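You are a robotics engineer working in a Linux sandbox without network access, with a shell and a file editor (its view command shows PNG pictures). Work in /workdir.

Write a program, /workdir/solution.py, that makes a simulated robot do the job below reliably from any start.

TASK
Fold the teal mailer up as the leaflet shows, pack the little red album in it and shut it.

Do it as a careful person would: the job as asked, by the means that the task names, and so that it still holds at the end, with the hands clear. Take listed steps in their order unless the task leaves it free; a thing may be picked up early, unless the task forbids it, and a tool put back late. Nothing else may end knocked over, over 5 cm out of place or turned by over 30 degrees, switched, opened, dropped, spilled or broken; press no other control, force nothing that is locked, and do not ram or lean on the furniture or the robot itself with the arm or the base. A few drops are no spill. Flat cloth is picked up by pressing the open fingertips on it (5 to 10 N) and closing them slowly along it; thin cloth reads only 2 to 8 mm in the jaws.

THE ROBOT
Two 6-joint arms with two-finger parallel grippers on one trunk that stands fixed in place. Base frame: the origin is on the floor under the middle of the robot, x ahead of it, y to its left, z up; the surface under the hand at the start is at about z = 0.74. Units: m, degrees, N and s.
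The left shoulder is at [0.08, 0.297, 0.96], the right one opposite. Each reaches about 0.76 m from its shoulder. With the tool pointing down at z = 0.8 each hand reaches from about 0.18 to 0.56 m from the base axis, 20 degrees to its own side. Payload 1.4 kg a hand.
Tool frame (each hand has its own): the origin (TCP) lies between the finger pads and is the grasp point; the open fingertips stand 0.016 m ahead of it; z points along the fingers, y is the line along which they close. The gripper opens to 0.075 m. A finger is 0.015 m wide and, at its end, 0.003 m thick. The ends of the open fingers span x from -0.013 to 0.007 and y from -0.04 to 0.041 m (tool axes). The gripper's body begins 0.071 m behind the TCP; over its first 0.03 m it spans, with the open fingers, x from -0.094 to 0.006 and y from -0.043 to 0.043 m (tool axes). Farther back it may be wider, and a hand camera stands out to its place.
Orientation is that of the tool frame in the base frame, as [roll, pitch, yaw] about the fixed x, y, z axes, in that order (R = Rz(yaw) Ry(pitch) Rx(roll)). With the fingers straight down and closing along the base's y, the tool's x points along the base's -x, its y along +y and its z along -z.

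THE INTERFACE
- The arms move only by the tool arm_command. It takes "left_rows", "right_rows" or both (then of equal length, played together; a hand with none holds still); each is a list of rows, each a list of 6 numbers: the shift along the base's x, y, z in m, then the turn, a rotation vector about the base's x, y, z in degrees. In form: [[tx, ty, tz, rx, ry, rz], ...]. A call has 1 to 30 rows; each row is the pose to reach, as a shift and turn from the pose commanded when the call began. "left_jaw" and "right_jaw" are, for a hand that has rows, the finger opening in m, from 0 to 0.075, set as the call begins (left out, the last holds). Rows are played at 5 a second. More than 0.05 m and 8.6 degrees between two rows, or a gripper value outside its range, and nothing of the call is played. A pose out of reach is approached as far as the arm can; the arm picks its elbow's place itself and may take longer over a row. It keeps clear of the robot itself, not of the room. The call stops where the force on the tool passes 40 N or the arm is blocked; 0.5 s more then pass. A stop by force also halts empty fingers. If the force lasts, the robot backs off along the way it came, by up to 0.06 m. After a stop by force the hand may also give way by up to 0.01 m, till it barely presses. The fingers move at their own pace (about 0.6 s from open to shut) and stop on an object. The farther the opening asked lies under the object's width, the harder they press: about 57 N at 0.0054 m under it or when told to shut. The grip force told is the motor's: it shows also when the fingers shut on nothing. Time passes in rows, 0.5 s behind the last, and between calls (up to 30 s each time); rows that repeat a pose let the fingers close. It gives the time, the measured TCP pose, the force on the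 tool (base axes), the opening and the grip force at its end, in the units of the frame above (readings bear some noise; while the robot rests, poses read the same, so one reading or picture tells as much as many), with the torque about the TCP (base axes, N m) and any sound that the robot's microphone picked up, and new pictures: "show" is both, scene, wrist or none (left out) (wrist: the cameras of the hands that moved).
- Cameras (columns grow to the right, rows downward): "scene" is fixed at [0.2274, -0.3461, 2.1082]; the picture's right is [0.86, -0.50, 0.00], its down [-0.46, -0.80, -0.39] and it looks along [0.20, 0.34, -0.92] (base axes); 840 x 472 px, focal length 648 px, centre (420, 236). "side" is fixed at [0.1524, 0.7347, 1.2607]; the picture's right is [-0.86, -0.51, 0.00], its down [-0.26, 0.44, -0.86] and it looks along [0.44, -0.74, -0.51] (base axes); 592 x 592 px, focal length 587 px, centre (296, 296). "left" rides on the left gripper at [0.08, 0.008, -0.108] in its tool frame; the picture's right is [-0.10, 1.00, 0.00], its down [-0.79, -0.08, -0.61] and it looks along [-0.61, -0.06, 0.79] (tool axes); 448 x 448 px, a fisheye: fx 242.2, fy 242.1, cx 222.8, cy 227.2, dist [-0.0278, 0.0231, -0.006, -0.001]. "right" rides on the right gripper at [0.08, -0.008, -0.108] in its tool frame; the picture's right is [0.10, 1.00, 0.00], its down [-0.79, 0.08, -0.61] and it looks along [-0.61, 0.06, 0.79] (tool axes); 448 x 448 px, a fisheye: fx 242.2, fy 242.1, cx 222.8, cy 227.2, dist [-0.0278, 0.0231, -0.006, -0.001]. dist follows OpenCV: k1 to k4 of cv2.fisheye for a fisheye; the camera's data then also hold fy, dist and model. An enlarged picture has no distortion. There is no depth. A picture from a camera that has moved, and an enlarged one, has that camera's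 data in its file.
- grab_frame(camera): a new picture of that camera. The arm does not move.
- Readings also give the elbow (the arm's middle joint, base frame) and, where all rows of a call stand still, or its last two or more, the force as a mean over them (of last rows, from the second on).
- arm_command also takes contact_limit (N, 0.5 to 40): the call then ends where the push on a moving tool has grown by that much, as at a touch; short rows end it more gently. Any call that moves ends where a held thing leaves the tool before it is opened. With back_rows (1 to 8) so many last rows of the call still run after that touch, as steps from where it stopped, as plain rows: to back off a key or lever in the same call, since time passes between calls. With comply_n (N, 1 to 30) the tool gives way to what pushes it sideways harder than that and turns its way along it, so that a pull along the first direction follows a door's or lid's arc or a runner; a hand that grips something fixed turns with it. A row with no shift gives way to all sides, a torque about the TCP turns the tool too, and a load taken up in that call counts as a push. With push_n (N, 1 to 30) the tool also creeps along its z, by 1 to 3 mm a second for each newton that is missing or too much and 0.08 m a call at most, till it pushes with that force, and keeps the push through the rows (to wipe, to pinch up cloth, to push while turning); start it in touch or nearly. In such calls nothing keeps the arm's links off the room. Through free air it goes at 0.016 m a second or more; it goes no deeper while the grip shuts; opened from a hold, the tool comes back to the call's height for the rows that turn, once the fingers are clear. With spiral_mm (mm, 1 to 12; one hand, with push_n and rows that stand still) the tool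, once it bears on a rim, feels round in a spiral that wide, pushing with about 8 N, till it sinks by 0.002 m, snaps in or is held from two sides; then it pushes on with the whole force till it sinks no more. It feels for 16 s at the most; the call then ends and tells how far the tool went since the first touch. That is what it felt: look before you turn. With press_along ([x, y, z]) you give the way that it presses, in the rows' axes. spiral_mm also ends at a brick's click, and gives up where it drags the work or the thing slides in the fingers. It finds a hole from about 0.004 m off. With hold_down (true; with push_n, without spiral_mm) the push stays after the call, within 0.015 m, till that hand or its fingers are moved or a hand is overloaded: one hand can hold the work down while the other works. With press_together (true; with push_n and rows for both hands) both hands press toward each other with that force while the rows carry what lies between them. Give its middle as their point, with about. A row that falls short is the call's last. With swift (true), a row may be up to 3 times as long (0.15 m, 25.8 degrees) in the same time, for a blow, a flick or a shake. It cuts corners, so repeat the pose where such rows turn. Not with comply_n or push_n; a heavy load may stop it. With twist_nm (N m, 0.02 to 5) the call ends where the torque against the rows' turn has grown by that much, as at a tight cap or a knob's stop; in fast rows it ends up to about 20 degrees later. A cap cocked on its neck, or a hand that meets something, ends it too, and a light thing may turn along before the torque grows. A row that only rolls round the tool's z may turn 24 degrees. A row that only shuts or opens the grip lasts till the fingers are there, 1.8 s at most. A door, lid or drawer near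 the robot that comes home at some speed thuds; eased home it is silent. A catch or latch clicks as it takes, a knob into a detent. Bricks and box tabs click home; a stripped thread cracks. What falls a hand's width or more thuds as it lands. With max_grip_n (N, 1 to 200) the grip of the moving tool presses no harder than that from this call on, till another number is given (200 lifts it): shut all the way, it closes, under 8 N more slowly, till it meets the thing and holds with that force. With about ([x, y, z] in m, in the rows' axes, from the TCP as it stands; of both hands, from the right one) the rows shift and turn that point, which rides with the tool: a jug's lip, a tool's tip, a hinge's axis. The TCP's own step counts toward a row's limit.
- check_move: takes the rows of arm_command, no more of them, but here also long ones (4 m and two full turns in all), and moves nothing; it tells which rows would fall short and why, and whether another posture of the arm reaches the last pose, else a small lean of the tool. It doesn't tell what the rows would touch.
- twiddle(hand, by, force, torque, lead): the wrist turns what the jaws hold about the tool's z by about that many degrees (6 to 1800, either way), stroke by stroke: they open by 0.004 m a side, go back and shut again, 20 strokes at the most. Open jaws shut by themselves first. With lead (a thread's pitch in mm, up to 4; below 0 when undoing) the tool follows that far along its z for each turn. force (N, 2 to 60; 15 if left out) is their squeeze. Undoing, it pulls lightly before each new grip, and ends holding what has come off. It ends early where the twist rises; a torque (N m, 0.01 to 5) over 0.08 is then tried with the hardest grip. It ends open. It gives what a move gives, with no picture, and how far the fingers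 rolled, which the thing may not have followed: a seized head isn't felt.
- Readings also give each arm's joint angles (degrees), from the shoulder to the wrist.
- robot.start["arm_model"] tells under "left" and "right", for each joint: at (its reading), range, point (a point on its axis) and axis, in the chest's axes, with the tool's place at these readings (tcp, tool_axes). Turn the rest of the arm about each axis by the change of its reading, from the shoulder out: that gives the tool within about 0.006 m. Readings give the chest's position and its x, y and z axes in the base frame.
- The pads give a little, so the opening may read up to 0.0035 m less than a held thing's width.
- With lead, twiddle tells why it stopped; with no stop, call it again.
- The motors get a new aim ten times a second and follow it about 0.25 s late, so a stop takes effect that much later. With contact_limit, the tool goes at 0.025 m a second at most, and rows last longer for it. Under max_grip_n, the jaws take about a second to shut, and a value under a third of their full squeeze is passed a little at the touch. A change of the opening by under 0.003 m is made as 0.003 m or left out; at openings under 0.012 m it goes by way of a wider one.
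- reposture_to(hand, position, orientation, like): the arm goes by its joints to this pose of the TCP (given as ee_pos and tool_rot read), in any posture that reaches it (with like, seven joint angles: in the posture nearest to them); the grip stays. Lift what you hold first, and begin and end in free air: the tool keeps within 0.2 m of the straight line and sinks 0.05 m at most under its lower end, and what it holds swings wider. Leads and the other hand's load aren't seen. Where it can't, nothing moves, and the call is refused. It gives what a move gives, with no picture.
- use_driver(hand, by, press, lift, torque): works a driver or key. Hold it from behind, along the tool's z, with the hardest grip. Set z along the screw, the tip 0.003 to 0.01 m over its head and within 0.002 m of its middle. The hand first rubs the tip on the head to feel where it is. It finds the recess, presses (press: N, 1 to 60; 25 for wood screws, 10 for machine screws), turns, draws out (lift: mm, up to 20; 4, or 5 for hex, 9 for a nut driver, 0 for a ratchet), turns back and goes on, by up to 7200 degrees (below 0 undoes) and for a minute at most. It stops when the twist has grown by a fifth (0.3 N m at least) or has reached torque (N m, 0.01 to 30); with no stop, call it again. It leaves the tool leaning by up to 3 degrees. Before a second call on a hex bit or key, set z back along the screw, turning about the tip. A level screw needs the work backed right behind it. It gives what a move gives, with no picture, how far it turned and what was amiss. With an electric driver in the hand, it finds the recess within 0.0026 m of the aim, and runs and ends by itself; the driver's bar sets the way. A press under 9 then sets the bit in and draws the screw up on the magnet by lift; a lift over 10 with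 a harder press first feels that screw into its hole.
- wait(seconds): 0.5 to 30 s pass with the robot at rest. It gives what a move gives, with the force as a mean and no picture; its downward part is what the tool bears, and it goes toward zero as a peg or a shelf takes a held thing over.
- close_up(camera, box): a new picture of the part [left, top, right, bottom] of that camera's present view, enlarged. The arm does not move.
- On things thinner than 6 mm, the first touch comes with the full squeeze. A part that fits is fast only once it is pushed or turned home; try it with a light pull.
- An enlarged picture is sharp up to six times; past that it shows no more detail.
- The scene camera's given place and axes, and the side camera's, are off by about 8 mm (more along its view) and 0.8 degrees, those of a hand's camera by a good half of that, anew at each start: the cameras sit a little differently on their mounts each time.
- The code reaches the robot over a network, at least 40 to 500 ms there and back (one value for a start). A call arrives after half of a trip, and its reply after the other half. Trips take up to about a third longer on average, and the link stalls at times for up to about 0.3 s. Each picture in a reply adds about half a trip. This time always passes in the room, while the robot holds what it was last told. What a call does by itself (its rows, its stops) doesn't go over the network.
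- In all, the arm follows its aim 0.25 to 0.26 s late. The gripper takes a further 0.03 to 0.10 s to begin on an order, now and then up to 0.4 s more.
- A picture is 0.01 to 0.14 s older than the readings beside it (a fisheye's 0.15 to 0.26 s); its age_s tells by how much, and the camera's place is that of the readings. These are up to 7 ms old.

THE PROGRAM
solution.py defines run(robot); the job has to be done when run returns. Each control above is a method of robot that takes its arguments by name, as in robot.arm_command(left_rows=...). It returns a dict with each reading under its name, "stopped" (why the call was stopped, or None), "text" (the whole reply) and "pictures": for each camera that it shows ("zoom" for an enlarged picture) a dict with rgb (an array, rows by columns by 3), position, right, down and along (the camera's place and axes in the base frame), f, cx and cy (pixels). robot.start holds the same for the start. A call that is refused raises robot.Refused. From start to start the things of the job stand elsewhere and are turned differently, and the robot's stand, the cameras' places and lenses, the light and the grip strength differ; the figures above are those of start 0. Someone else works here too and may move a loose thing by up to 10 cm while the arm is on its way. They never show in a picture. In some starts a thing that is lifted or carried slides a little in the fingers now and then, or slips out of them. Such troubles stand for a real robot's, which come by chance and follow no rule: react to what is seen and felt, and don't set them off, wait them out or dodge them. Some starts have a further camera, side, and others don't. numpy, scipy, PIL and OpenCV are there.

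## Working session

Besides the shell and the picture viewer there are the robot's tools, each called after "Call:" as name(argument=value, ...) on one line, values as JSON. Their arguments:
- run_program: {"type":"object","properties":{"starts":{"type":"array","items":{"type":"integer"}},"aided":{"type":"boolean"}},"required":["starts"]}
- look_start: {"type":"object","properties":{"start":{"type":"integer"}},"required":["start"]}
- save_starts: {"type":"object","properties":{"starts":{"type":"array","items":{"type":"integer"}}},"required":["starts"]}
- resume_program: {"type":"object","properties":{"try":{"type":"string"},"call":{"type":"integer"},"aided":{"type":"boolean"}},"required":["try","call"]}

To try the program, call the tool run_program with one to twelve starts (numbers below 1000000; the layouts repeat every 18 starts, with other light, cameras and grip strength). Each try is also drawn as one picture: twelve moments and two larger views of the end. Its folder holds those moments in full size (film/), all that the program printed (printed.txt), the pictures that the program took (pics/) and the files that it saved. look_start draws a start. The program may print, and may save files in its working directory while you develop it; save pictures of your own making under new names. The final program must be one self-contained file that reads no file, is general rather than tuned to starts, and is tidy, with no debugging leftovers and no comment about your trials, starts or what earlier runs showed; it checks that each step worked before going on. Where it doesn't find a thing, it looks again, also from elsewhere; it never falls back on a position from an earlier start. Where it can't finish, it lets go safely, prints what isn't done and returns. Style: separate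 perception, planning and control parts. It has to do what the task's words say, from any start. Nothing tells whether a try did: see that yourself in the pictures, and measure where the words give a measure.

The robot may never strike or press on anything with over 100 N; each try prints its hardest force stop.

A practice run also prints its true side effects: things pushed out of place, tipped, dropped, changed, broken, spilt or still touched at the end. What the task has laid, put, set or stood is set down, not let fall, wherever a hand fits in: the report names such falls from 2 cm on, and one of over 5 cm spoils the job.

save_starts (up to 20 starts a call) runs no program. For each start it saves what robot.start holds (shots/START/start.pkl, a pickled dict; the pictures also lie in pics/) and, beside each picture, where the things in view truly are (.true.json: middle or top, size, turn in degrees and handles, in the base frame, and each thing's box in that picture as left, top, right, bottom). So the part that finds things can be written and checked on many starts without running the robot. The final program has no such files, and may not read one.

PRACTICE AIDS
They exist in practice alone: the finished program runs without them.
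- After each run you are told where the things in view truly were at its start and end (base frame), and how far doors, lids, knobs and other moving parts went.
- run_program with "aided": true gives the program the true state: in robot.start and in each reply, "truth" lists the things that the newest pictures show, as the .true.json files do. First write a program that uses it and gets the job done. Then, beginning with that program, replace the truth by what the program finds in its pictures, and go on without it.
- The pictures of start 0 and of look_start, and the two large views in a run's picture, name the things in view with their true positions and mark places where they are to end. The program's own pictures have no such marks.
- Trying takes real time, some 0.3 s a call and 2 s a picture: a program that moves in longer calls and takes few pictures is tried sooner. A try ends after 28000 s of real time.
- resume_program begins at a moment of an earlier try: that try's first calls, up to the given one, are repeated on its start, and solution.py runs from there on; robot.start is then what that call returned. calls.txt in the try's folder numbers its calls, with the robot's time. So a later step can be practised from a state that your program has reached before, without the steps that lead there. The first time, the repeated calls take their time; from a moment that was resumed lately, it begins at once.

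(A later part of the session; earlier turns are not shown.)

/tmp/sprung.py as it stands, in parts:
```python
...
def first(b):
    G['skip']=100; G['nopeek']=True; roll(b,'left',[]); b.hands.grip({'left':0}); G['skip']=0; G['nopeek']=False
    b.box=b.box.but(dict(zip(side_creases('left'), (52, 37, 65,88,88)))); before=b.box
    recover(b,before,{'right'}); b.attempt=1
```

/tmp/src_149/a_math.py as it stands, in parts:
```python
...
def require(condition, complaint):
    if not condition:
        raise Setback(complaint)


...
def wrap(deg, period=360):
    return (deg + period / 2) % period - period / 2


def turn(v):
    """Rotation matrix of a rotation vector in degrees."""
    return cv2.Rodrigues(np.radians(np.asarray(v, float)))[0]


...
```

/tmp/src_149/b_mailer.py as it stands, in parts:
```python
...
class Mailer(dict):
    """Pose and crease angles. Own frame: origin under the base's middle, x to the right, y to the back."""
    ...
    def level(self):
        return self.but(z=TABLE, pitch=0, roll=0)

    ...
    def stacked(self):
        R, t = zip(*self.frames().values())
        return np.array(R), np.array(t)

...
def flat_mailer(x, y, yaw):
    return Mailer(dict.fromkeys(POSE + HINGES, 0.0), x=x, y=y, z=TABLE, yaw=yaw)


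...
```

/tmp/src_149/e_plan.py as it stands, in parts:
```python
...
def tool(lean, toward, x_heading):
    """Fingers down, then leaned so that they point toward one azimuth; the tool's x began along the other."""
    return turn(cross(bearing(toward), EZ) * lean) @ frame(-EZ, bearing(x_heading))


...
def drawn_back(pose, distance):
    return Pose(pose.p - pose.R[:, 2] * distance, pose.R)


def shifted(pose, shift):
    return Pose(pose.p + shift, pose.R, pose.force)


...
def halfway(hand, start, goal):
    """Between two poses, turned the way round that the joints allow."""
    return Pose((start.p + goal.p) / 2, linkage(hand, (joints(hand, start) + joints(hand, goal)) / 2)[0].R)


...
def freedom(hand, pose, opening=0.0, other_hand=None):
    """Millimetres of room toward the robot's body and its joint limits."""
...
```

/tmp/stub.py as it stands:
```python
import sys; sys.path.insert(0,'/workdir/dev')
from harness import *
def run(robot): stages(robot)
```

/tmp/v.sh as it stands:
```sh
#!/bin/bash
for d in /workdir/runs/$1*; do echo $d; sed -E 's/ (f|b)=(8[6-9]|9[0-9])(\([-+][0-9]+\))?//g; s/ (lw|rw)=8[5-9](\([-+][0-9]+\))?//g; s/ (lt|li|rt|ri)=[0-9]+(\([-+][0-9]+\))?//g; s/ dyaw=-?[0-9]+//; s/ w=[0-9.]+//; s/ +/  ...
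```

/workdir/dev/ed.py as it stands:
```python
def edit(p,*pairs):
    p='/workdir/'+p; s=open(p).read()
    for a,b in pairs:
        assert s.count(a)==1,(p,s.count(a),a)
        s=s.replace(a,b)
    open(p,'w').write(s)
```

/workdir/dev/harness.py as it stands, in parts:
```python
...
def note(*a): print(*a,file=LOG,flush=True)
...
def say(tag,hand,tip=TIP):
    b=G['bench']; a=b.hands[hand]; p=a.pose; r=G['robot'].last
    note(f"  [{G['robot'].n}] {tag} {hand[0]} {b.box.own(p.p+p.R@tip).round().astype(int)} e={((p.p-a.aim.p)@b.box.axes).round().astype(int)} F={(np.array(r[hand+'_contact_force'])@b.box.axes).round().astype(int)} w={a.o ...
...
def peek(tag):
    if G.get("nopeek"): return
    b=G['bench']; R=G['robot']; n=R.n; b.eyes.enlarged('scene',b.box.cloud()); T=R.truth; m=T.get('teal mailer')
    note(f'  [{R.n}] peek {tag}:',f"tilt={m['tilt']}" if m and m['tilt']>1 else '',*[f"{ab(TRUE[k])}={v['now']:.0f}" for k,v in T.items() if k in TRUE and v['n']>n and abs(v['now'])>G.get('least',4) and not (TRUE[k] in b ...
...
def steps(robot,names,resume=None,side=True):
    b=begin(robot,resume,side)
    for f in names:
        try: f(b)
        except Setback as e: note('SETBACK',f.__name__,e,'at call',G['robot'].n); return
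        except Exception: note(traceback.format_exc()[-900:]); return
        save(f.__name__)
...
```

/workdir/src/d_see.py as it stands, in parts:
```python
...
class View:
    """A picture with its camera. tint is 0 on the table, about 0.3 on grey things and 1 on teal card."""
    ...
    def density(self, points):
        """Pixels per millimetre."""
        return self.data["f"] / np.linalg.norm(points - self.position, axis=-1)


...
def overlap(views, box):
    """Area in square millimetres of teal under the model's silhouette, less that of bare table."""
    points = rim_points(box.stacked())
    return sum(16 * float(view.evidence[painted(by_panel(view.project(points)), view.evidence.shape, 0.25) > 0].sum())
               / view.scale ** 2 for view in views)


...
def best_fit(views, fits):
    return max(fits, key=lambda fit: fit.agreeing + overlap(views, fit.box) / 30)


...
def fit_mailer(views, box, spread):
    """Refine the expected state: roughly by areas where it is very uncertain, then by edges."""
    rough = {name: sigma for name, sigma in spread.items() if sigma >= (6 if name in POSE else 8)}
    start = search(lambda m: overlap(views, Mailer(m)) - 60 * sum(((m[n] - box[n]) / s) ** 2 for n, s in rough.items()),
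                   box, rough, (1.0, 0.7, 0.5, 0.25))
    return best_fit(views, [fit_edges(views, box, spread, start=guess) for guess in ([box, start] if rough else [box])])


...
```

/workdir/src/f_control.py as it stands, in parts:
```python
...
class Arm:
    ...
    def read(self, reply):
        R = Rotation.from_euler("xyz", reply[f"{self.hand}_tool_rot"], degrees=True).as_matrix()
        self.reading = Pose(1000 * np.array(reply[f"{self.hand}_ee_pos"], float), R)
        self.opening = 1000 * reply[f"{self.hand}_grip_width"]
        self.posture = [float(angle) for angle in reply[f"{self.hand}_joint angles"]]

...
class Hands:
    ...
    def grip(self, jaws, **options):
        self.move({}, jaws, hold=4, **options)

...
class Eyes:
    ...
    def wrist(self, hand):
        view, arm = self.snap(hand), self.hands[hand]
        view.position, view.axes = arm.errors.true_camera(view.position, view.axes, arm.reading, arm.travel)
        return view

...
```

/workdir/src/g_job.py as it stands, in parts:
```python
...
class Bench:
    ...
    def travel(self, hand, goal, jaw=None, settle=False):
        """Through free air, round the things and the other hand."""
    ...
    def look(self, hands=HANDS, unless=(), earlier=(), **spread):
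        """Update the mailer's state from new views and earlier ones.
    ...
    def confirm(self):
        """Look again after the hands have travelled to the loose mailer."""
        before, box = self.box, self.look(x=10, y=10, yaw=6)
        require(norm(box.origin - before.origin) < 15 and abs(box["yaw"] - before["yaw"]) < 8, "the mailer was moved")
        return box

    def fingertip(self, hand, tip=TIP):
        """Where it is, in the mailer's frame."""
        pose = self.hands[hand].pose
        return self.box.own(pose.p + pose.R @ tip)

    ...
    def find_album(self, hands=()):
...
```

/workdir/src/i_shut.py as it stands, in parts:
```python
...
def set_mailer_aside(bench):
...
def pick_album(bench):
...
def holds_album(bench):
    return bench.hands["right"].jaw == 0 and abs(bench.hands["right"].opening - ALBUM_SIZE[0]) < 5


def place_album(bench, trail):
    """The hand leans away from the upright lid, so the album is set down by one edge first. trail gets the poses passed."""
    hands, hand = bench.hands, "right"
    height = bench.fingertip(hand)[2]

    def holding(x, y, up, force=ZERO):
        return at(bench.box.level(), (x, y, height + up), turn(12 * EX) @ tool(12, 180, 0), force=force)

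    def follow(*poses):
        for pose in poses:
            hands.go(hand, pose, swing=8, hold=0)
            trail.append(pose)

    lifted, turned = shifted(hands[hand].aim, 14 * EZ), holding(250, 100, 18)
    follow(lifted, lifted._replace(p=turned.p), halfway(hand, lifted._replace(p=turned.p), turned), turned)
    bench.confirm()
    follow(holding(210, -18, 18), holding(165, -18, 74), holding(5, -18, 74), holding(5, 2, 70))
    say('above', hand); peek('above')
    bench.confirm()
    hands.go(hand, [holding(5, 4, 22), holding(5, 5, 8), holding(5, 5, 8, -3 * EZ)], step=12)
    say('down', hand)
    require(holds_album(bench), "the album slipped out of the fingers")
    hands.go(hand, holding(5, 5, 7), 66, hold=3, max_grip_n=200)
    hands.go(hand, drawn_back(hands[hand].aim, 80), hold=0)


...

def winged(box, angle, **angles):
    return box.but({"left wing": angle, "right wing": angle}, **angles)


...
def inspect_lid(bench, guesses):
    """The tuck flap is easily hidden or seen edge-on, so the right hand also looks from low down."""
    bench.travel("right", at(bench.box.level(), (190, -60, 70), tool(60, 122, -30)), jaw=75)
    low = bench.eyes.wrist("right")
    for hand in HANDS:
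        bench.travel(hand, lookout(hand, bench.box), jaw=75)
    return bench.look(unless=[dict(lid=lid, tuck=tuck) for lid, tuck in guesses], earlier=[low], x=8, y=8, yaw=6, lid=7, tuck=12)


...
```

```bash
cd /workdir; /tmp/v.sh 165
```

```text
/workdir/runs/165_start424
resume 159_start424 618 0.56
  l=59 t=23
  l=59 t=23
=== spoil done at call 631
 look [437 37] -48 z-0 p1 r0 n886 b8 | dxy=[ 0 -1] tilt=0 l=59 t=23
=== retry done at call 639
 look [438 37] -48 z0 p1 r-0 n524 b7 | dxy=[ 0 -1] tilt=0 l=59 t=23
 press r [ 0 -33 79] e=[ 0 -1 0] F=[0 3 1]  l=74 t=23
 look [438 37] -48 z0 p0 r-0 n593 b6 | dxy=[ 0 -1] tilt=0 l=74 t=23(-3)
=== lower_tuck_edge done at call 652
 look [439 37] -48 z1 p1 r-1 n513 b2 | dxy=[ 2 -1] tilt=0 l=74 t=23(+3)
 astride r [ 0 -87 72] e=[-1 3 1] F=[ 0 -7 2] stop l [ 2 65 50]  l=72 t=42
 astride r [ 0 -82 69] e=[ 0 -1 -2] F=[ 0 -8 1] stop l [ 2 65 50]  l=71 t=51
 astride r [ 1 -76 69] e=[ 0 0 -1] F=[ 1 -9 1] stop l [ 2 66 50]  l=69 t=61
 astride r [ 1 -63 75] e=[ 0 12 4] F=[ 0 -7 1] stop l [ 3 66 49]  l=61 t=85
 astride r [ 1 -49 73] e=[0 5 3] F=[0 1 0] stop l [ 2 66 50]  l=58 t=101
 astride r [ 1 -42 70] e=[ 0 -3 0] F=[ 0 -1 0] stop l [ 2 66 49]  l=59 t=112
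 astride r [ 2 -34 66] e=[ 1 -5 -4] F=[ 0 -3 1] stop l [ 2 66 49]  l=58 t=121
 astride r [ 2 -31 68] e=[ 1 -2 -2] F=[ 0 -3 2] stop l [ 2 66 49]  l=57 t=123
 astride r [ 2 -26 71] e=[1 2 1] F=[ 1 -3 1] stop l [ 2 66 49]  l=55 t=128
 look [441 38] -47 z1 p0 r-1 n643 b2 | dxy=[ 2 -1] tilt=0 l=48 t=74(+3)
=== overfold_tuck done at call 688
 look [439 39] -47 z-0 p1 r0 n900 b7 | dxy=[1 0] tilt=0 l=48 t=74(+50)
=== retry done at call 696
 look [441 39] -47 z1 p1 r-0 n496 b2 | dxy=[ 2 -1] tilt=0 l=48 t=74(+50)
 flap r [ 1 -36 91] e=[0 6 2] F=[-1 -5 2] stop l [ 0 64 44]  l=55 t=115
 astride r [ 2 -40 80] e=[ 1 1 -2] F=[ 1 -2 4] stop l [ 1 65 44]  l=58 t=111
 astride r [ 2 -40 77] e=[ 2 3 -1] F=[-1 -3 4] stop l [ 1 64 44]  l=60 t=113
 astride r [ 1 -40 72] e=[3 7 2] F=[ 0 -2 4] stop l [ 1 65 43]  l=62 t=116
 astride r [ 1 -41 67] e=[ 3 11 6] F=[ 1 -2 4] stop l [ 1 64 43]  l=65 t=116
 astride r [ 1 -43 61] e=[ 3 13 8] F=[ 1 -3 4] stop l [ 1 64 43]  l=70 t=114
 astride r [ 1 -45 57] e=[ 4 15 8] F=[0 1 1] stop l [ 2 64 43]  l=72 t=114
 open r [ 0 -57 63] e=[-2 8 0] F=[ 0 -3 1]  l=69 t=102
 look [441 37] -47 z0 p0 r-1 n608 b1 | dxy=[ 2 -1] tilt=0 l=69 t=102
=== enter_tuck done at call 732
 look [439 38] -47 z-0 p1 r0 n801 b6 | dxy=[1 0] tilt=0 l=69 t=102
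=== retry done at call 740
 look [441 38] -47 z-0 p2 r-0 n485 b21 | dxy=[2 0] tilt=0 l=69 t=102
 press r [ 0 -38 49] e=[-1 -3 -8] F=[-1 1 8]  l=91 t=88
 look [439 37] -47 z0 p-0 r-0 n923 b6 | dxy=[ 0 -2] tilt=0 l=91(-3) t=88(+19)
=== press_lid done at call 763
```

```bash
cd /workdir; ls dev; cat > /tmp/cand.py <<'EOF'
import sys,pickle,os; os.chdir('/tmp'); sys.path.insert(0,'/workdir/dev')
from harness import *
def load(f):
    V,box,spread,m,truth,off,c0=pickle.load(open(f,'rb')); views=[]
    for d,p,a in V:
        d=dict(d,rgb=cv2.imdecode(d['rgb'],1)); v=View(d); v.position,v.axes=p,a; v.scale=max(v.density(Mailer(box).origin),1.2); views.append(v)
    return views,Mailer(box),spread,Mailer(m),truth
if __name__=='__main__':
    views,box,spread,m,truth=load(sys.argv[1])
    print({k:truth[k]['now'] for k in ('lid','tuck flap') if k in truth},m['lid'],m['tuck'])
    for l,t in [(box['lid'],box['tuck'])]+[(l,t) for l in (36,50,64) for t in (0,35,70,100)]:
        f=fit_mailer(views,box.but(lid=l,tuck=t),spread); st=f.box.stacked()
        per=[[ (0 if (x:=mm(v,st,None,1.5)) is None else len(x.chosen), 0 if x is None else int((RIM.panel[x.chosen]==4).sum())) for mm in (match_silhouette,match_cut_edges)] for v in views]
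        print(round(l),round(t),'->',round(f.box['lid']),round(f.box['tuck']),f.agreeing,round(overlap(views,f.box)/30),[[a[1] for a in p] for p in per])
EOF
python /tmp/cand.py /workdir/runs/165_start424/look_0696.pkl
```

```text
__pycache__
build.py
depth.py
dry.py
ed.py
f.py
harness.py
lev.py
mont.py
n.py
n.sh
o.sh
of.py
old
points.txt
probe2.py
probe_fit.py
pts.sh
res.sh
resume.txt
show.sh
t.sh
t1.py
t10.py
t11.py
t12.py
t13.py
t14.py
t2.py
t3.py
t4.py
t5.py
t6.py
t7.py
t8.py
t9.py
u.sh
{'lid': 47.9, 'tuck flap': 74.4} 46.9149256232985 124.31088238848206
46 77 -> 47 78 866 1871 [[33, 1], [0, 0], [0, 0], [0, 0], [58, 3]]
36 0 -> 47 9 797 1802 [[0, 0], [0, 0], [0, 0], [0, 0], [27, 0]]
36 35 -> 47 77 865 1871 [[33, 2], [0, 0], [0, 0], [0, 0], [58, 3]]
36 70 -> 47 78 867 1872 [[33, 0], [0, 0], [0, 0], [0, 0], [58, 3]]
36 100 -> 47 78 868 1872 [[33, 2], [0, 0], [0, 0], [0, 0], [58, 3]]
50 0 -> 47 8 802 1802 [[0, 0], [0, 0], [0, 0], [0, 0], [27, 0]]
50 35 -> 47 77 865 1871 [[33, 2], [0, 0], [0, 0], [0, 0], [58, 3]]
50 70 -> 47 78 859 1870 [[33, 2], [0, 0], [0, 0], [0, 0], [58, 3]]
50 100 -> 47 78 863 1872 [[33, 2], [0, 0], [0, 0], [0, 0], [58, 3]]
64 0 -> 48 77 860 1871 [[33, 1], [0, 0], [0, 0], [0, 0], [58, 3]]
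64 35 -> 48 77 863 1870 [[33, 2], [0, 0], [0, 0], [0, 0], [58, 3]]
64 70 -> 47 78 863 1871 [[33, 2], [0, 0], [0, 0], [0, 0], [58, 3]]
64 100 -> 47 124 900 1864 [[32, 1], [0, 0], [0, 0], [0, 0], [38, 0]]
```

View /workdir/runs/165_start424/look_0696.jpg

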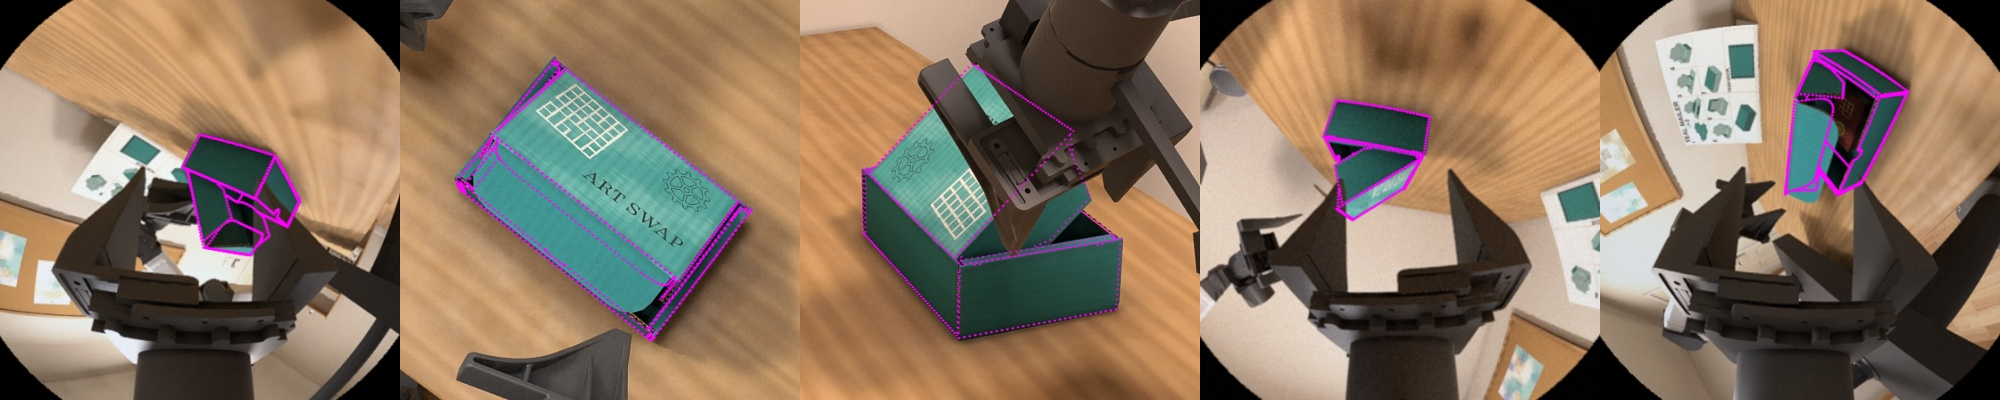

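```bash
cd /workdir; python - <<'EOF'
import sys; sys.path.insert(0,'dev')
from ed import edit
edit('src/d_see.py',
('''    return max(fits, key=lambda fit: fit.agreeing + overlap(views, fit.box) / 30)''',
'''    """The tuck flap stays folded past square only where the front wall holds it, so other such fits come last."""
    return max(fits, key=lambda fit: (fit.box["tuck"] < 92 or fit.box["lid"] > 62, fit.agreeing + overlap(views, fit.box) / 30))'''))
EOF
cat > /tmp/x.py <<'EOF'
import sys,os; os.chdir('/tmp'); sys.path.insert(0,'/workdir/dev')
from harness import *
for b in (SHUTTING_PLACE, flat_mailer(445,40,-45), flat_mailer(410,10,-53), flat_mailer(470,60,-48)):
    print([round(freedom('right',at(b,p,tool(*t)),75)) for p,t in (((190,-60,70),(60,122,-30)),((190,-60,70),(60,131,-21)),((190,-60,75),(62,131,-30)),((185,-70,75),(60,131,-30)),((175,-80,75),(60,128,-30)))])
EOF
python /tmp/x.py; python /tmp/cand.py /workdir/runs/159_start424/look_0673.pkl | cut -c1-40
```

```text
[131, 64, 100, 98, 111]
[128, 58, 94, 91, 104]
[136, 81, 110, 115, 123]
[140, 95, 113, 121, 126]
{'lid': 46.2, 'tuck flap': 27.9} 46.1772
47 27 -> 47 28 752 1623 [[30, 0], [0, 0]
36 0 -> 46 14 738 1613 [[0, 0], [0, 0], 
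36 35 -> 47 28 756 1623 [[30, 0], [0, 0]
36 70 -> 47 28 754 1623 [[30, 0], [0, 0]
36 100 -> 46 110 751 1654 [[0, 0], [0, 0
50 0 -> 47 28 757 1623 [[30, 0], [0, 0],
50 35 -> 47 28 754 1623 [[30, 0], [0, 0]
50 70 -> 47 71 718 1643 [[20, 0], [0, 0]
50 100 -> 46 110 761 1655 [[0, 0], [0, 0
64 0 -> 48 28 753 1623 [[30, 0], [0, 0],
64 35 -> 47 71 716 1644 [[24, 0], [0, 0]
64 70 -> 47 71 723 1644 [[21, 0], [0, 0]
64 100 -> 46 110 748 1655 [[0, 0], [0, 0
```

```bash
cd /workdir; python - <<'EOF'
import sys; sys.path.insert(0,'dev')
from ed import edit
edit('src/i_shut.py',('(190, -60, 70), tool(60, 122, -30)','(175, -80, 75), tool(60, 128, -30)'))
s=open('src/i_shut.py').read()
a=s.index('def place_album('); b=s.index('def winged(')
new='''def over_base(box, x, y, z, yaw=0, force=ZERO):
    """The hand leans away from the upright lid, so the album is set down by one edge first."""
    return at(box.level(), (x, y, z), turn(12 * EX) @ tool(12, 180 + yaw, yaw), force=force)


def carry_album(bench, height, trail):
    """Low along the table and over the right wall. height is that of the fingertips on the album; trail gets the poses passed."""
    hands, hand = bench.hands, "right"

    def follow(*poses):
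        for pose in poses:
            hands.go(hand, pose, swing=8, hold=0)
            trail.append(pose)

    lifted, turned = shifted(hands[hand].aim, 14 * EZ), over_base(bench.box, 250, 100, height + 18)
    follow(lifted, lifted._replace(p=turned.p), halfway(hand, lifted._replace(p=turned.p), turned), turned)
    box = bench.confirm()
    follow(*(over_base(box, x, y, height + up) for x, y, up in ((210, -18, 18), (165, -18, 74), (5, -18, 74), (5, 2, 70))))
    say('above', hand); peek('above')
    bench.confirm()


def set_album_down(bench, height):
    hands, hand, box = bench.hands, "right", bench.box
    hands.go(hand, [over_base(box, 5, 4, height + 22)] + [over_base(box, 5, 5, height + 8, force=-push * EZ) for push in (0, 3)], step=12)
    say('down', hand)
    require(holds_album(bench), "the album slipped out of the fingers")
    hands.go(hand, over_base(box, 5, 5, height + 7), 66, hold=3, max_grip_n=200)
    hands.go(hand, drawn_back(hands[hand].aim, 80), hold=0)


def album_in_mailer(bench):
    """Look into the mailer from above; gives the album's place and turn in it, or None."""
    bench.travel("right", over_base(bench.box, 40, -20, 130), jaw=66)
    box = bench.look(x=10, y=10, yaw=6)
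    album = find_album([bench.eyes.wrist("right")], TABLE + CARD)
    note('   album in box', album and (box.own(album.centre).round(), wrap(album.yaw - box["yaw"] - 90, 180)))
    if album is not None and (np.abs(box.own(album.centre)[:2]) < (48, 32)).all():
        return *box.own(album.centre)[:2], wrap(album.yaw - box["yaw"] - 90, 180)


def reseat_album(bench, x, y, yaw):
    """Take up an album that has slipped into the mailer and lay it in the middle, if the fingers fit in beside it."""
    hands, hand = bench.hands, "right"
    if not (-12 < y < 18 and abs(yaw) < 15):
        print("The album slipped into the mailer, and lies where the fingers can't take it again")
        return
    bench.travel(hand, over_base(bench.box, x, y, 75, yaw), jaw=68, settle=True)
    hands.go(hand, over_base(bench.box, x, y, 16, yaw), step=8)
    say('beside', hand)
    hands.grip({hand: 0}, max_grip_n=30)
    require(holds_album(bench), "the album was missed")
    hands.go(hand, over_base(bench.box, x, y, 36, yaw), step=10)
    say('lifted', hand)
    set_album_down(bench, 8)


def pack_album(bench):
    """Carry the album over; if that fails with it still in the fingers, it is put back."""
    hands = bench.hands
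    if bench.album is None and (place := album_in_mailer(bench)):
        if bench.attempt < 3:
            reseat_album(bench, *place)
    else:
        pick_album(bench)
        height, trail, bench.album = bench.fingertip("right")[2], [hands["right"].aim], None
        try:
            carry_album(bench, height, trail)
            set_album_down(bench, height)
        except Setback:
            if holds_album(bench):
                hands.go("right", trail[::-1], step=15)
            raise
    require(album_in_mailer(bench), "the album is not in the mailer")


'''
open('src/i_shut.py','w').write(s[:a]+new+s[b:])
EOF
cat > solution.py <<'EOF'
import sys; sys.path.insert(0,'/workdir/dev')
from harness import *
def again(bench):
    bench.attempt=1; set_mailer_aside(bench); pack_album(bench)
def run(robot): steps(robot,[again],resume=('159_start425',484))
EOF
python -c "
import sys,os; os.chdir('/tmp'); sys.path.insert(0,'/workdir/dev')
import harness"
```

```text
(no output)
```

Call:
resume_program(try="159_start425", call=484, aided=true)

```text
start 425: the program ran to its end; ended at 749 s after 20 calls; force stops 0; side effects: none; picture: runs/166_start425/film.png
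truly, at the start (base frame, m): teal mailer middle [0.435, 0.196, 0.741], turned -66.0 degrees; little red album middle [0.438, -0.213, 0.751], turned -110.0 degrees; teal mailer inside top [0.439, 0.197, 0.743], turned -66.0 degrees; teal mailer left front ear middle [0.311, 0.266, 0.741], turned to -0.0 degrees (shut 90.0, open 0.0); teal mailer left outer wall middle [0.386, 0.305, 0.741], turned to -0.0 degrees (shut 90.0, open 0.0); teal mailer left wall top middle [0.374, 0.332, 0.741], turned to 0.0 degrees (shut 90.0, open 0.0); teal mailer left inner wall middle [0.361, 0.359, 0.741], turned to 0.0 degrees (shut 90.0, open 0.0); teal mailer left back ear middle [0.464, 0.336, 0.741], turned to 0.0 degrees (shut 90.0, open 0.0); teal mailer front wall middle [0.358, 0.161, 0.741], turned to 0.0 degrees (shut 90.0, open 0.0); teal mailer right front ear middle [0.407, 0.055, 0.741], turned to -0.0 degrees (shut 90.0, open 0.0); teal mailer back wall middle [0.513, 0.231, 0.741], turned to -0.0 degrees (shut 90.0, open 0.0); teal mailer right inner wall middle [0.509, 0.033, 0.741], turned to 0.0 degrees (shut 90.0, open 0.0); teal mailer left lid wing middle [0.549, 0.359, 0.741], turned to 0.0 degrees (shut 90.0, open 0.0); teal mailer right wall top middle [0.497, 0.059, 0.741], turned to 0.0 degrees (shut 90.0, open 0.0); teal mailer right outer wall middle [0.485, 0.086, 0.741], turned to -0.0 degrees (shut 90.0, open 0.0); teal mailer lid middle [0.59, 0.266, 0.741], turned to -0.0 degrees (shut 90.0, open 0.0)
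truly, at the end (base frame, m): teal mailer middle [0.392, 0.088, 0.741], turned -89.0 degrees; little red album middle [0.393, 0.078, 0.754], turned 2.0 degrees; teal mailer inside top [0.396, 0.088, 0.743], turned -89.0 degrees; teal mailer lid middle [0.452, 0.088, 0.852], turned to 0.0 degrees (shut 90.0, open 0.0); teal mailer right wall top middle [0.393, -0.003, 0.794], turned to 93.3 degrees (shut 90.0, open 0.0); teal mailer right lid wing middle [0.453, -0.013, 0.853], turned to 0.9 degrees (shut 90.0, open 0.0); teal mailer tuck flap middle [0.453, 0.088, 0.932], turned to 0.7 degrees (shut 90.0, open 0.0); teal mailer right inner wall middle [0.393, 0.001, 0.768], turned to 85.9 degrees (shut 90.0, open 0.0); teal mailer right front ear middle [0.36, -0.003, 0.767], turned to 89.5 degrees (shut 90.0, open 0.0); teal mailer right outer wall middle [0.393, -0.006, 0.768], turned to 89.5 degrees (shut 90.0, open 0.0); teal mailer front wall middle [0.333, 0.087, 0.768], turned to 89.1 degrees (shut 90.0, open 0.0); teal mailer right back ear middle [0.427, -0.002, 0.767], turned to 89.5 degrees (shut 90.0, open 0.0); teal mailer back wall middle [0.452, 0.088, 0.768], turned to 89.4 degrees (shut 90.0, open 0.0); teal mailer left wall top middle [0.391, 0.178, 0.795], turned to 86.3 degrees (shut 90.0, open 0.0); teal mailer left lid wing middle [0.451, 0.19, 0.853], turned to 1.2 degrees (shut 90.0, open 0.0); teal mailer left inner wall middle [0.391, 0.174, 0.769], turned to 92.9 degrees (shut 90.0, open 0.0)
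truly, parts that move: teal mailer left front ear turns from 90 (shut) to 0 (open) degrees: -0 at the start, -11.7 to 142.5 on the way, 89.5 at the end; teal mailer left outer wall turns from 90 (shut) to 0 (open) degrees: -0 at the start, -0.1 to 90.5 on the way, 89.5 at the end; teal mailer left wall top turns from 90 (shut) to 0 (open) degrees: 0 at the start, 0 to 95.1 on the way, 86.3 at the end; teal mailer left inner wall turns from 90 (shut) to 0 (open) degrees: 0 at the start, -1.5 to 114.3 on the way, 92.9 at the end; teal mailer left back ear turns from 90 (shut) to 0 (open) degrees: 0 at the start, -9.6 to 156.1 on the way, 89.5 at the end; teal mailer front wall turns from 90 (shut) to 0 (open) degrees: 0 at the start, 0 to 140.2 on the way, 89.1 at the end; teal mailer right front ear turns from 90 (shut) to 0 (open) degrees: -0 at the start, -11.7 to 136.2 on the way, 89.5 at the end; teal mailer back wall turns from 90 (shut) to 0 (open) degrees: -0 at the start, -0 to 92.3 on the way, 89.4 at the end
```

```bash
cd /workdir; cat runs/166*/notes.txt runs/166*/printed.txt | cut -c1-200
```

```text
  [489] look [388  89] -89 z0 p-0 r0 n666 b12 | dxy=[-1  2] dyaw=-0 tilt=0 lt=86(+4) f=89 b=89 rt=93(-3) ri=86(+4)
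  [490] album (array([386.,  77., 754.]), 5) (array([-1.2,  2.3]), 1)
   album in box (array([12., -2., 14.]), np.float64(3.861867769326409))
  [493] beside r [11 -2 22] e=[-1  0  6] F=[1 0 4] w=68.4
  [495] lifted r [16 -5 32] e=[ 4 -2 -4] F=[ 1 -1 -1] w=56.7
  [496] down r [ 9  0 16] e=[ 4 -5  0] F=[0 0 7] w=56.7
  [503] look [386  90] -89 z1 p0 r0 n624 b12 | dxy=[0 2] dyaw=-1 tilt=0 lt=86(+4) f=89 b=89 rt=93(-3) ri=86(+4)
  [504] album (array([385.,  82., 754.]), 4) (array([-0.3,  2.6]), 2)
   album in box (array([ 8., -1., 13.]), np.float64(2.301230614969171))
=== again done at call 504
```

```bash
cd /workdir; cp /tmp/stub.py solution.py
```

```text
(no output)
```

Call:
run_program(starts=[426,427,428,429,430,431,432,433,434,435,436,437], aided=true)

```text
start 426: the program ran to its end; ended at 1009 s after 655 calls; force stops 0; side effects: none; picture: runs/167_start426/film.png
truly, at the start (base frame, m): teal mailer middle [0.403, -0.002, 0.741], turned -78.0 degrees; little red album middle [0.63, -0.173, 0.751], turned -137.0 degrees; teal mailer inside top [0.407, -0.001, 0.743], turned -78.0 degrees; teal mailer right front ear middle [0.344, -0.133, 0.741], turned to -0.0 degrees (shut 90.0, open 0.0); teal mailer right inner wall middle [0.439, -0.178, 0.741], turned to 0.0 degrees (shut 90.0, open 0.0); teal mailer right wall top middle [0.434, -0.149, 0.741], turned to 0.0 degrees (shut 90.0, open 0.0); teal mailer right outer wall middle [0.428, -0.12, 0.741], turned to -0.0 degrees (shut 90.0, open 0.0); teal mailer front wall middle [0.32, -0.019, 0.741], turned to 0.0 degrees (shut 90.0, open 0.0); teal mailer right back ear middle [0.509, -0.099, 0.741], turned to 0.0 degrees (shut 90.0, open 0.0); teal mailer back wall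 middle [0.487, 0.015, 0.741], turned to -0.0 degrees (shut 90.0, open 0.0); teal mailer right lid wing middle [0.591, -0.067, 0.741], turned to 0.0 degrees (shut 90.0, open 0.0); teal mailer left front ear middle [0.298, 0.094, 0.741], turned to -0.0 degrees (shut 90.0, open 0.0); teal mailer left outer wall middle [0.379, 0.115, 0.741], turned to -0.0 degrees (shut 90.0, open 0.0); teal mailer lid middle [0.569, 0.032, 0.741], turned to -0.0 degrees (shut 90.0, open 0.0); teal mailer left inner wall middle [0.367, 0.173, 0.741], turned to 0.0 degrees (shut 90.0, open 0.0); teal mailer left wall top middle [0.373, 0.145, 0.741], turned to 0.0 degrees (shut 90.0, open 0.0)
truly, at the end (base frame, m): teal mailer middle [0.43, 0.023, 0.741], turned -49.0 degrees; little red album middle [0.436, 0.02, 0.754], turned 40.0 degrees; teal mailer inside top [0.433, 0.026, 0.743], turned -49.0 degrees; teal mailer left wall top middle [0.371, 0.092, 0.794], turned to 92.4 degrees (shut 90.0, open 0.0); teal mailer left back ear middle [0.396, 0.113, 0.766], turned to 89.5 degrees (shut 90.0, open 0.0); teal mailer left outer wall middle [0.369, 0.094, 0.768], turned to 89.5 degrees (shut 90.0, open 0.0); teal mailer left inner wall middle [0.373, 0.089, 0.768], turned to 86.9 degrees (shut 90.0, open 0.0); teal mailer left lid wing middle [0.376, 0.086, 0.773], turned to 88.8 degrees (shut 90.0, open 0.0); teal mailer left front ear middle [0.346, 0.07, 0.767], turned to 89.5 degrees (shut 90.0, open 0.0); teal mailer right front ear middle [0.463, -0.067, 0.767], turned to 89.5 degrees (shut 90.0, open 0.0); teal mailer back wall middle [0.474, 0.061, 0.768], turned to 90.9 degrees (shut 90.0, open 0.0); teal mailer lid middle [0.43, 0.024, 0.792], turned to 91.4 degrees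 (shut 90.0, open 0.0); teal mailer front wall middle [0.385, -0.015, 0.768], turned to 89.6 degrees (shut 90.0, open 0.0); teal mailer tuck flap middle [0.387, -0.013, 0.767], turned to 88.1 degrees (shut 90.0, open 0.0); teal mailer right wall top middle [0.488, -0.045, 0.794], turned to 93.1 degrees (shut 90.0, open 0.0); teal mailer right outer wall middle [0.49, -0.048, 0.768], turned to 89.5 degrees (shut 90.0, open 0.0)
truly, parts that move: teal mailer right front ear turns from 90 (shut) to 0 (open) degrees: -0 at the start, -9.8 to 141 on the way, 89.5 at the end; teal mailer right inner wall turns from 90 (shut) to 0 (open) degrees: 0 at the start, 0 to 111.9 on the way, 86.1 at the end; teal mailer right wall top turns from 90 (shut) to 0 (open) degrees: 0 at the start, 0 to 99.4 on the way, 93.1 at the end; teal mailer right outer wall turns from 90 (shut) to 0 (open) degrees: -0 at the start, -1.1 to 90.5 on the way, 89.5 at the end; teal mailer front wall turns from 90 (shut) to 0 (open) degrees: 0 at the start, 0 to 139.3 on the way, 89.6 at the end; teal mailer right back ear turns from 90 (shut) to 0 (open) degrees: 0 at the start, -0.9 to 139.7 on the way, 89.5 at the end; teal mailer back wall turns from 90 (shut) to 0 (open) degrees: -0 at the start, -0 to 92.3 on the way, 90.9 at the end; teal mailer right lid wing turns from 90 (shut) to 0 (open) degrees: 0 at the start, -1.2 to 94.7 on the way, 88.8 at the end

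start 427: the program ran to its end; ended at 948 s after 651 calls; force stops 0; side effects: none; picture: runs/167_start427/film.png
truly, at the start (base frame, m): teal mailer middle [0.361, 0.214, 0.741], turned -78.0 degrees; little red album middle [0.497, -0.177, 0.751], turned -78.0 degrees; teal mailer inside top [0.365, 0.214, 0.743], turned -78.0 degrees; teal mailer left outer wall middle [0.336, 0.331, 0.741], turned to -0.0 degrees (shut 90.0, open 0.0); teal mailer left wall top middle [0.33, 0.36, 0.741], turned to 0.0 degrees (shut 90.0, open 0.0); teal mailer left front ear middle [0.254, 0.309, 0.741], turned to -0.0 degrees (shut 90.0, open 0.0); teal mailer front wall middle [0.278, 0.196, 0.741], turned to 0.0 degrees (shut 90.0, open 0.0); teal mailer left back ear middle [0.419, 0.345, 0.741], turned to 0.0 degrees (shut 90.0, open 0.0); teal mailer left inner wall middle [0.323, 0.389, 0.741], turned to 0.0 degrees (shut 90.0, open 0.0); teal mailer back wall middle [0.445, 0.232, 0.741], turned to -0.0 degrees (shut 90.0, open 0.0); teal mailer left lid wing middle [0.507, 0.349, 0.741], turned to 0.0 degrees (shut 90.0, open 0.0); teal mailer right outer wall middle [0.386, 0.096, 0.741], turned to -0.0 degrees (shut 90.0, open 0.0); teal mailer lid middle [0.527, 0.249, 0.741], turned to -0.0 degrees (shut 90.0, open 0.0); teal mailer right front ear middle [0.303, 0.083, 0.741], turned to -0.0 degrees (shut 90.0, open 0.0); teal mailer right back ear middle [0.468, 0.118, 0.741], turned to 0.0 degrees (shut 90.0, open 0.0); teal mailer right wall top middle [0.393, 0.067, 0.741], turned to 0.0 degrees (shut 90.0, open 0.0)
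truly, at the end (base frame, m): teal mailer middle [0.43, 0.026, 0.741], turned -48.0 degrees; little red album middle [0.435, 0.02, 0.754], turned 41.0 degrees; teal mailer inside top [0.433, 0.029, 0.743], turned -48.0 degrees; teal mailer left wall top middle [0.37, 0.094, 0.795], turned to 83.6 degrees (shut 90.0, open 0.0); teal mailer left back ear middle [0.395, 0.115, 0.766], turned to 89.5 degrees (shut 90.0, open 0.0); teal mailer left outer wall middle [0.368, 0.096, 0.768], turned to 89.5 degrees (shut 90.0, open 0.0); teal mailer left inner wall middle [0.373, 0.091, 0.769], turned to 95.6 degrees (shut 90.0, open 0.0); teal mailer left lid wing middle [0.376, 0.088, 0.773], turned to 88.8 degrees (shut 90.0, open 0.0); teal mailer left front ear middle [0.346, 0.071, 0.767], turned to 89.5 degrees (shut 90.0, open 0.0); teal mailer right front ear middle [0.465, -0.063, 0.767], turned to 89.5 degrees (shut 90.0, open 0.0); teal mailer back wall middle [0.474, 0.065, 0.768], turned to 90.9 degrees (shut 90.0, open 0.0); teal mailer lid middle [0.431, 0.027, 0.792], turned to 91.5 degrees (shut 90.0, open 0.0); teal mailer front wall middle [0.386, -0.013, 0.768], turned to 89.6 degrees (shut 90.0, open 0.0); teal mailer tuck flap middle [0.388, -0.011, 0.767], turned to 88.0 degrees (shut 90.0, open 0.0); teal mailer right wall top middle [0.49, -0.041, 0.794], turned to 93.2 degrees (shut 90.0, open 0.0)
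truly, parts that move: teal mailer left outer wall turns from 90 (shut) to 0 (open) degrees: -0 at the start, -0 to 90.5 on the way, 89.5 at the end; teal mailer left wall top turns from 90 (shut) to 0 (open) degrees: 0 at the start, 0 to 89.7 on the way, 83.6 at the end; teal mailer left front ear turns from 90 (shut) to 0 (open) degrees: -0 at the start, -9.2 to 140.9 on the way, 89.5 at the end; teal mailer front wall turns from 90 (shut) to 0 (open) degrees: 0 at the start, 0 to 139 on the way, 89.6 at the end; teal mailer left back ear turns from 90 (shut) to 0 (open) degrees: 0 at the start, -8.8 to 157.4 on the way, 89.5 at the end; teal mailer left inner wall turns from 90 (shut) to 0 (open) degrees: 0 at the start, -0.1 to 112.7 on the way, 95.6 at the end; teal mailer back wall turns from 90 (shut) to 0 (open) degrees: -0 at the start, -0 to 92.3 on the way, 90.9 at the end; teal mailer left lid wing turns from 90 (shut) to 0 (open) degrees: 0 at the start, -3.8 to 94 on the way, 88.8 at the end

start 428: the program ran to its end; ended at 1099 s after 663 calls; force stops 0; side effects: none; picture: runs/167_start428/film.png
truly, at the start (base frame, m): teal mailer middle [0.43, 0.047, 0.741], turned -79.0 degrees; little red album middle [0.632, -0.148, 0.751], turned -163.0 degrees; teal mailer inside top [0.434, 0.048, 0.743], turned -79.0 degrees; teal mailer left front ear middle [0.326, 0.145, 0.741], turned to -0.0 degrees (shut 90.0, open 0.0); teal mailer front wall middle [0.347, 0.031, 0.741], turned to 0.0 degrees (shut 90.0, open 0.0); teal mailer left outer wall middle [0.408, 0.165, 0.741], turned to -0.0 degrees (shut 90.0, open 0.0); teal mailer left wall top middle [0.402, 0.194, 0.741], turned to 0.0 degrees (shut 90.0, open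 0.0); teal mailer left inner wall middle [0.397, 0.223, 0.741], turned to 0.0 degrees (shut 90.0, open 0.0); teal mailer right front ear middle [0.369, -0.083, 0.741], turned to -0.0 degrees (shut 90.0, open 0.0); teal mailer left back ear middle [0.491, 0.177, 0.741], turned to 0.0 degrees (shut 90.0, open 0.0); teal mailer back wall middle [0.515, 0.063, 0.741], turned to -0.0 degrees (shut 90.0, open 0.0); teal mailer right outer wall middle [0.453, -0.071, 0.741], turned to -0.0 degrees (shut 90.0, open 0.0); teal mailer right inner wall middle [0.464, -0.129, 0.741], turned to 0.0 degrees (shut 90.0, open 0.0); teal mailer right wall top middle [0.458, -0.1, 0.741], turned to 0.0 degrees (shut 90.0, open 0.0); teal mailer right back ear middle [0.535, -0.051, 0.741], turned to 0.0 degrees (shut 90.0, open 0.0); teal mailer left lid wing middle [0.579, 0.178, 0.741], turned to 0.0 degrees (shut 90.0, open 0.0)
truly, at the end (base frame, m): teal mailer middle [0.421, 0.029, 0.741], turned -49.0 degrees; little red album middle [0.424, 0.023, 0.754], turned -138.0 degrees; teal mailer inside top [0.424, 0.032, 0.743], turned -49.0 degrees; teal mailer left wall top middle [0.362, 0.097, 0.794], turned to 92.1 degrees (shut 90.0, open 0.0); teal mailer left back ear middle [0.386, 0.119, 0.766], turned to 89.5 degrees (shut 90.0, open 0.0); teal mailer left outer wall middle [0.36, 0.1, 0.768], turned to 89.5 degrees (shut 90.0, open 0.0); teal mailer left inner wall middle [0.364, 0.094, 0.768], turned to 87.1 degrees (shut 90.0, open 0.0); teal mailer left lid wing middle [0.367, 0.091, 0.773], turned to 88.8 degrees (shut 90.0, open 0.0); teal mailer left front ear middle [0.337, 0.075, 0.767], turned to 89.5 degrees (shut 90.0, open 0.0); teal mailer back wall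 middle [0.465, 0.068, 0.768], turned to 90.9 degrees (shut 90.0, open 0.0); teal mailer right front ear middle [0.455, -0.061, 0.767], turned to 89.5 degrees (shut 90.0, open 0.0); teal mailer lid middle [0.421, 0.03, 0.792], turned to 91.4 degrees (shut 90.0, open 0.0); teal mailer front wall middle [0.376, -0.01, 0.768], turned to 89.6 degrees (shut 90.0, open 0.0); teal mailer tuck flap middle [0.379, -0.008, 0.767], turned to 88.0 degrees (shut 90.0, open 0.0); teal mailer right wall top middle [0.48, -0.039, 0.794], turned to 93.1 degrees (shut 90.0, open 0.0)
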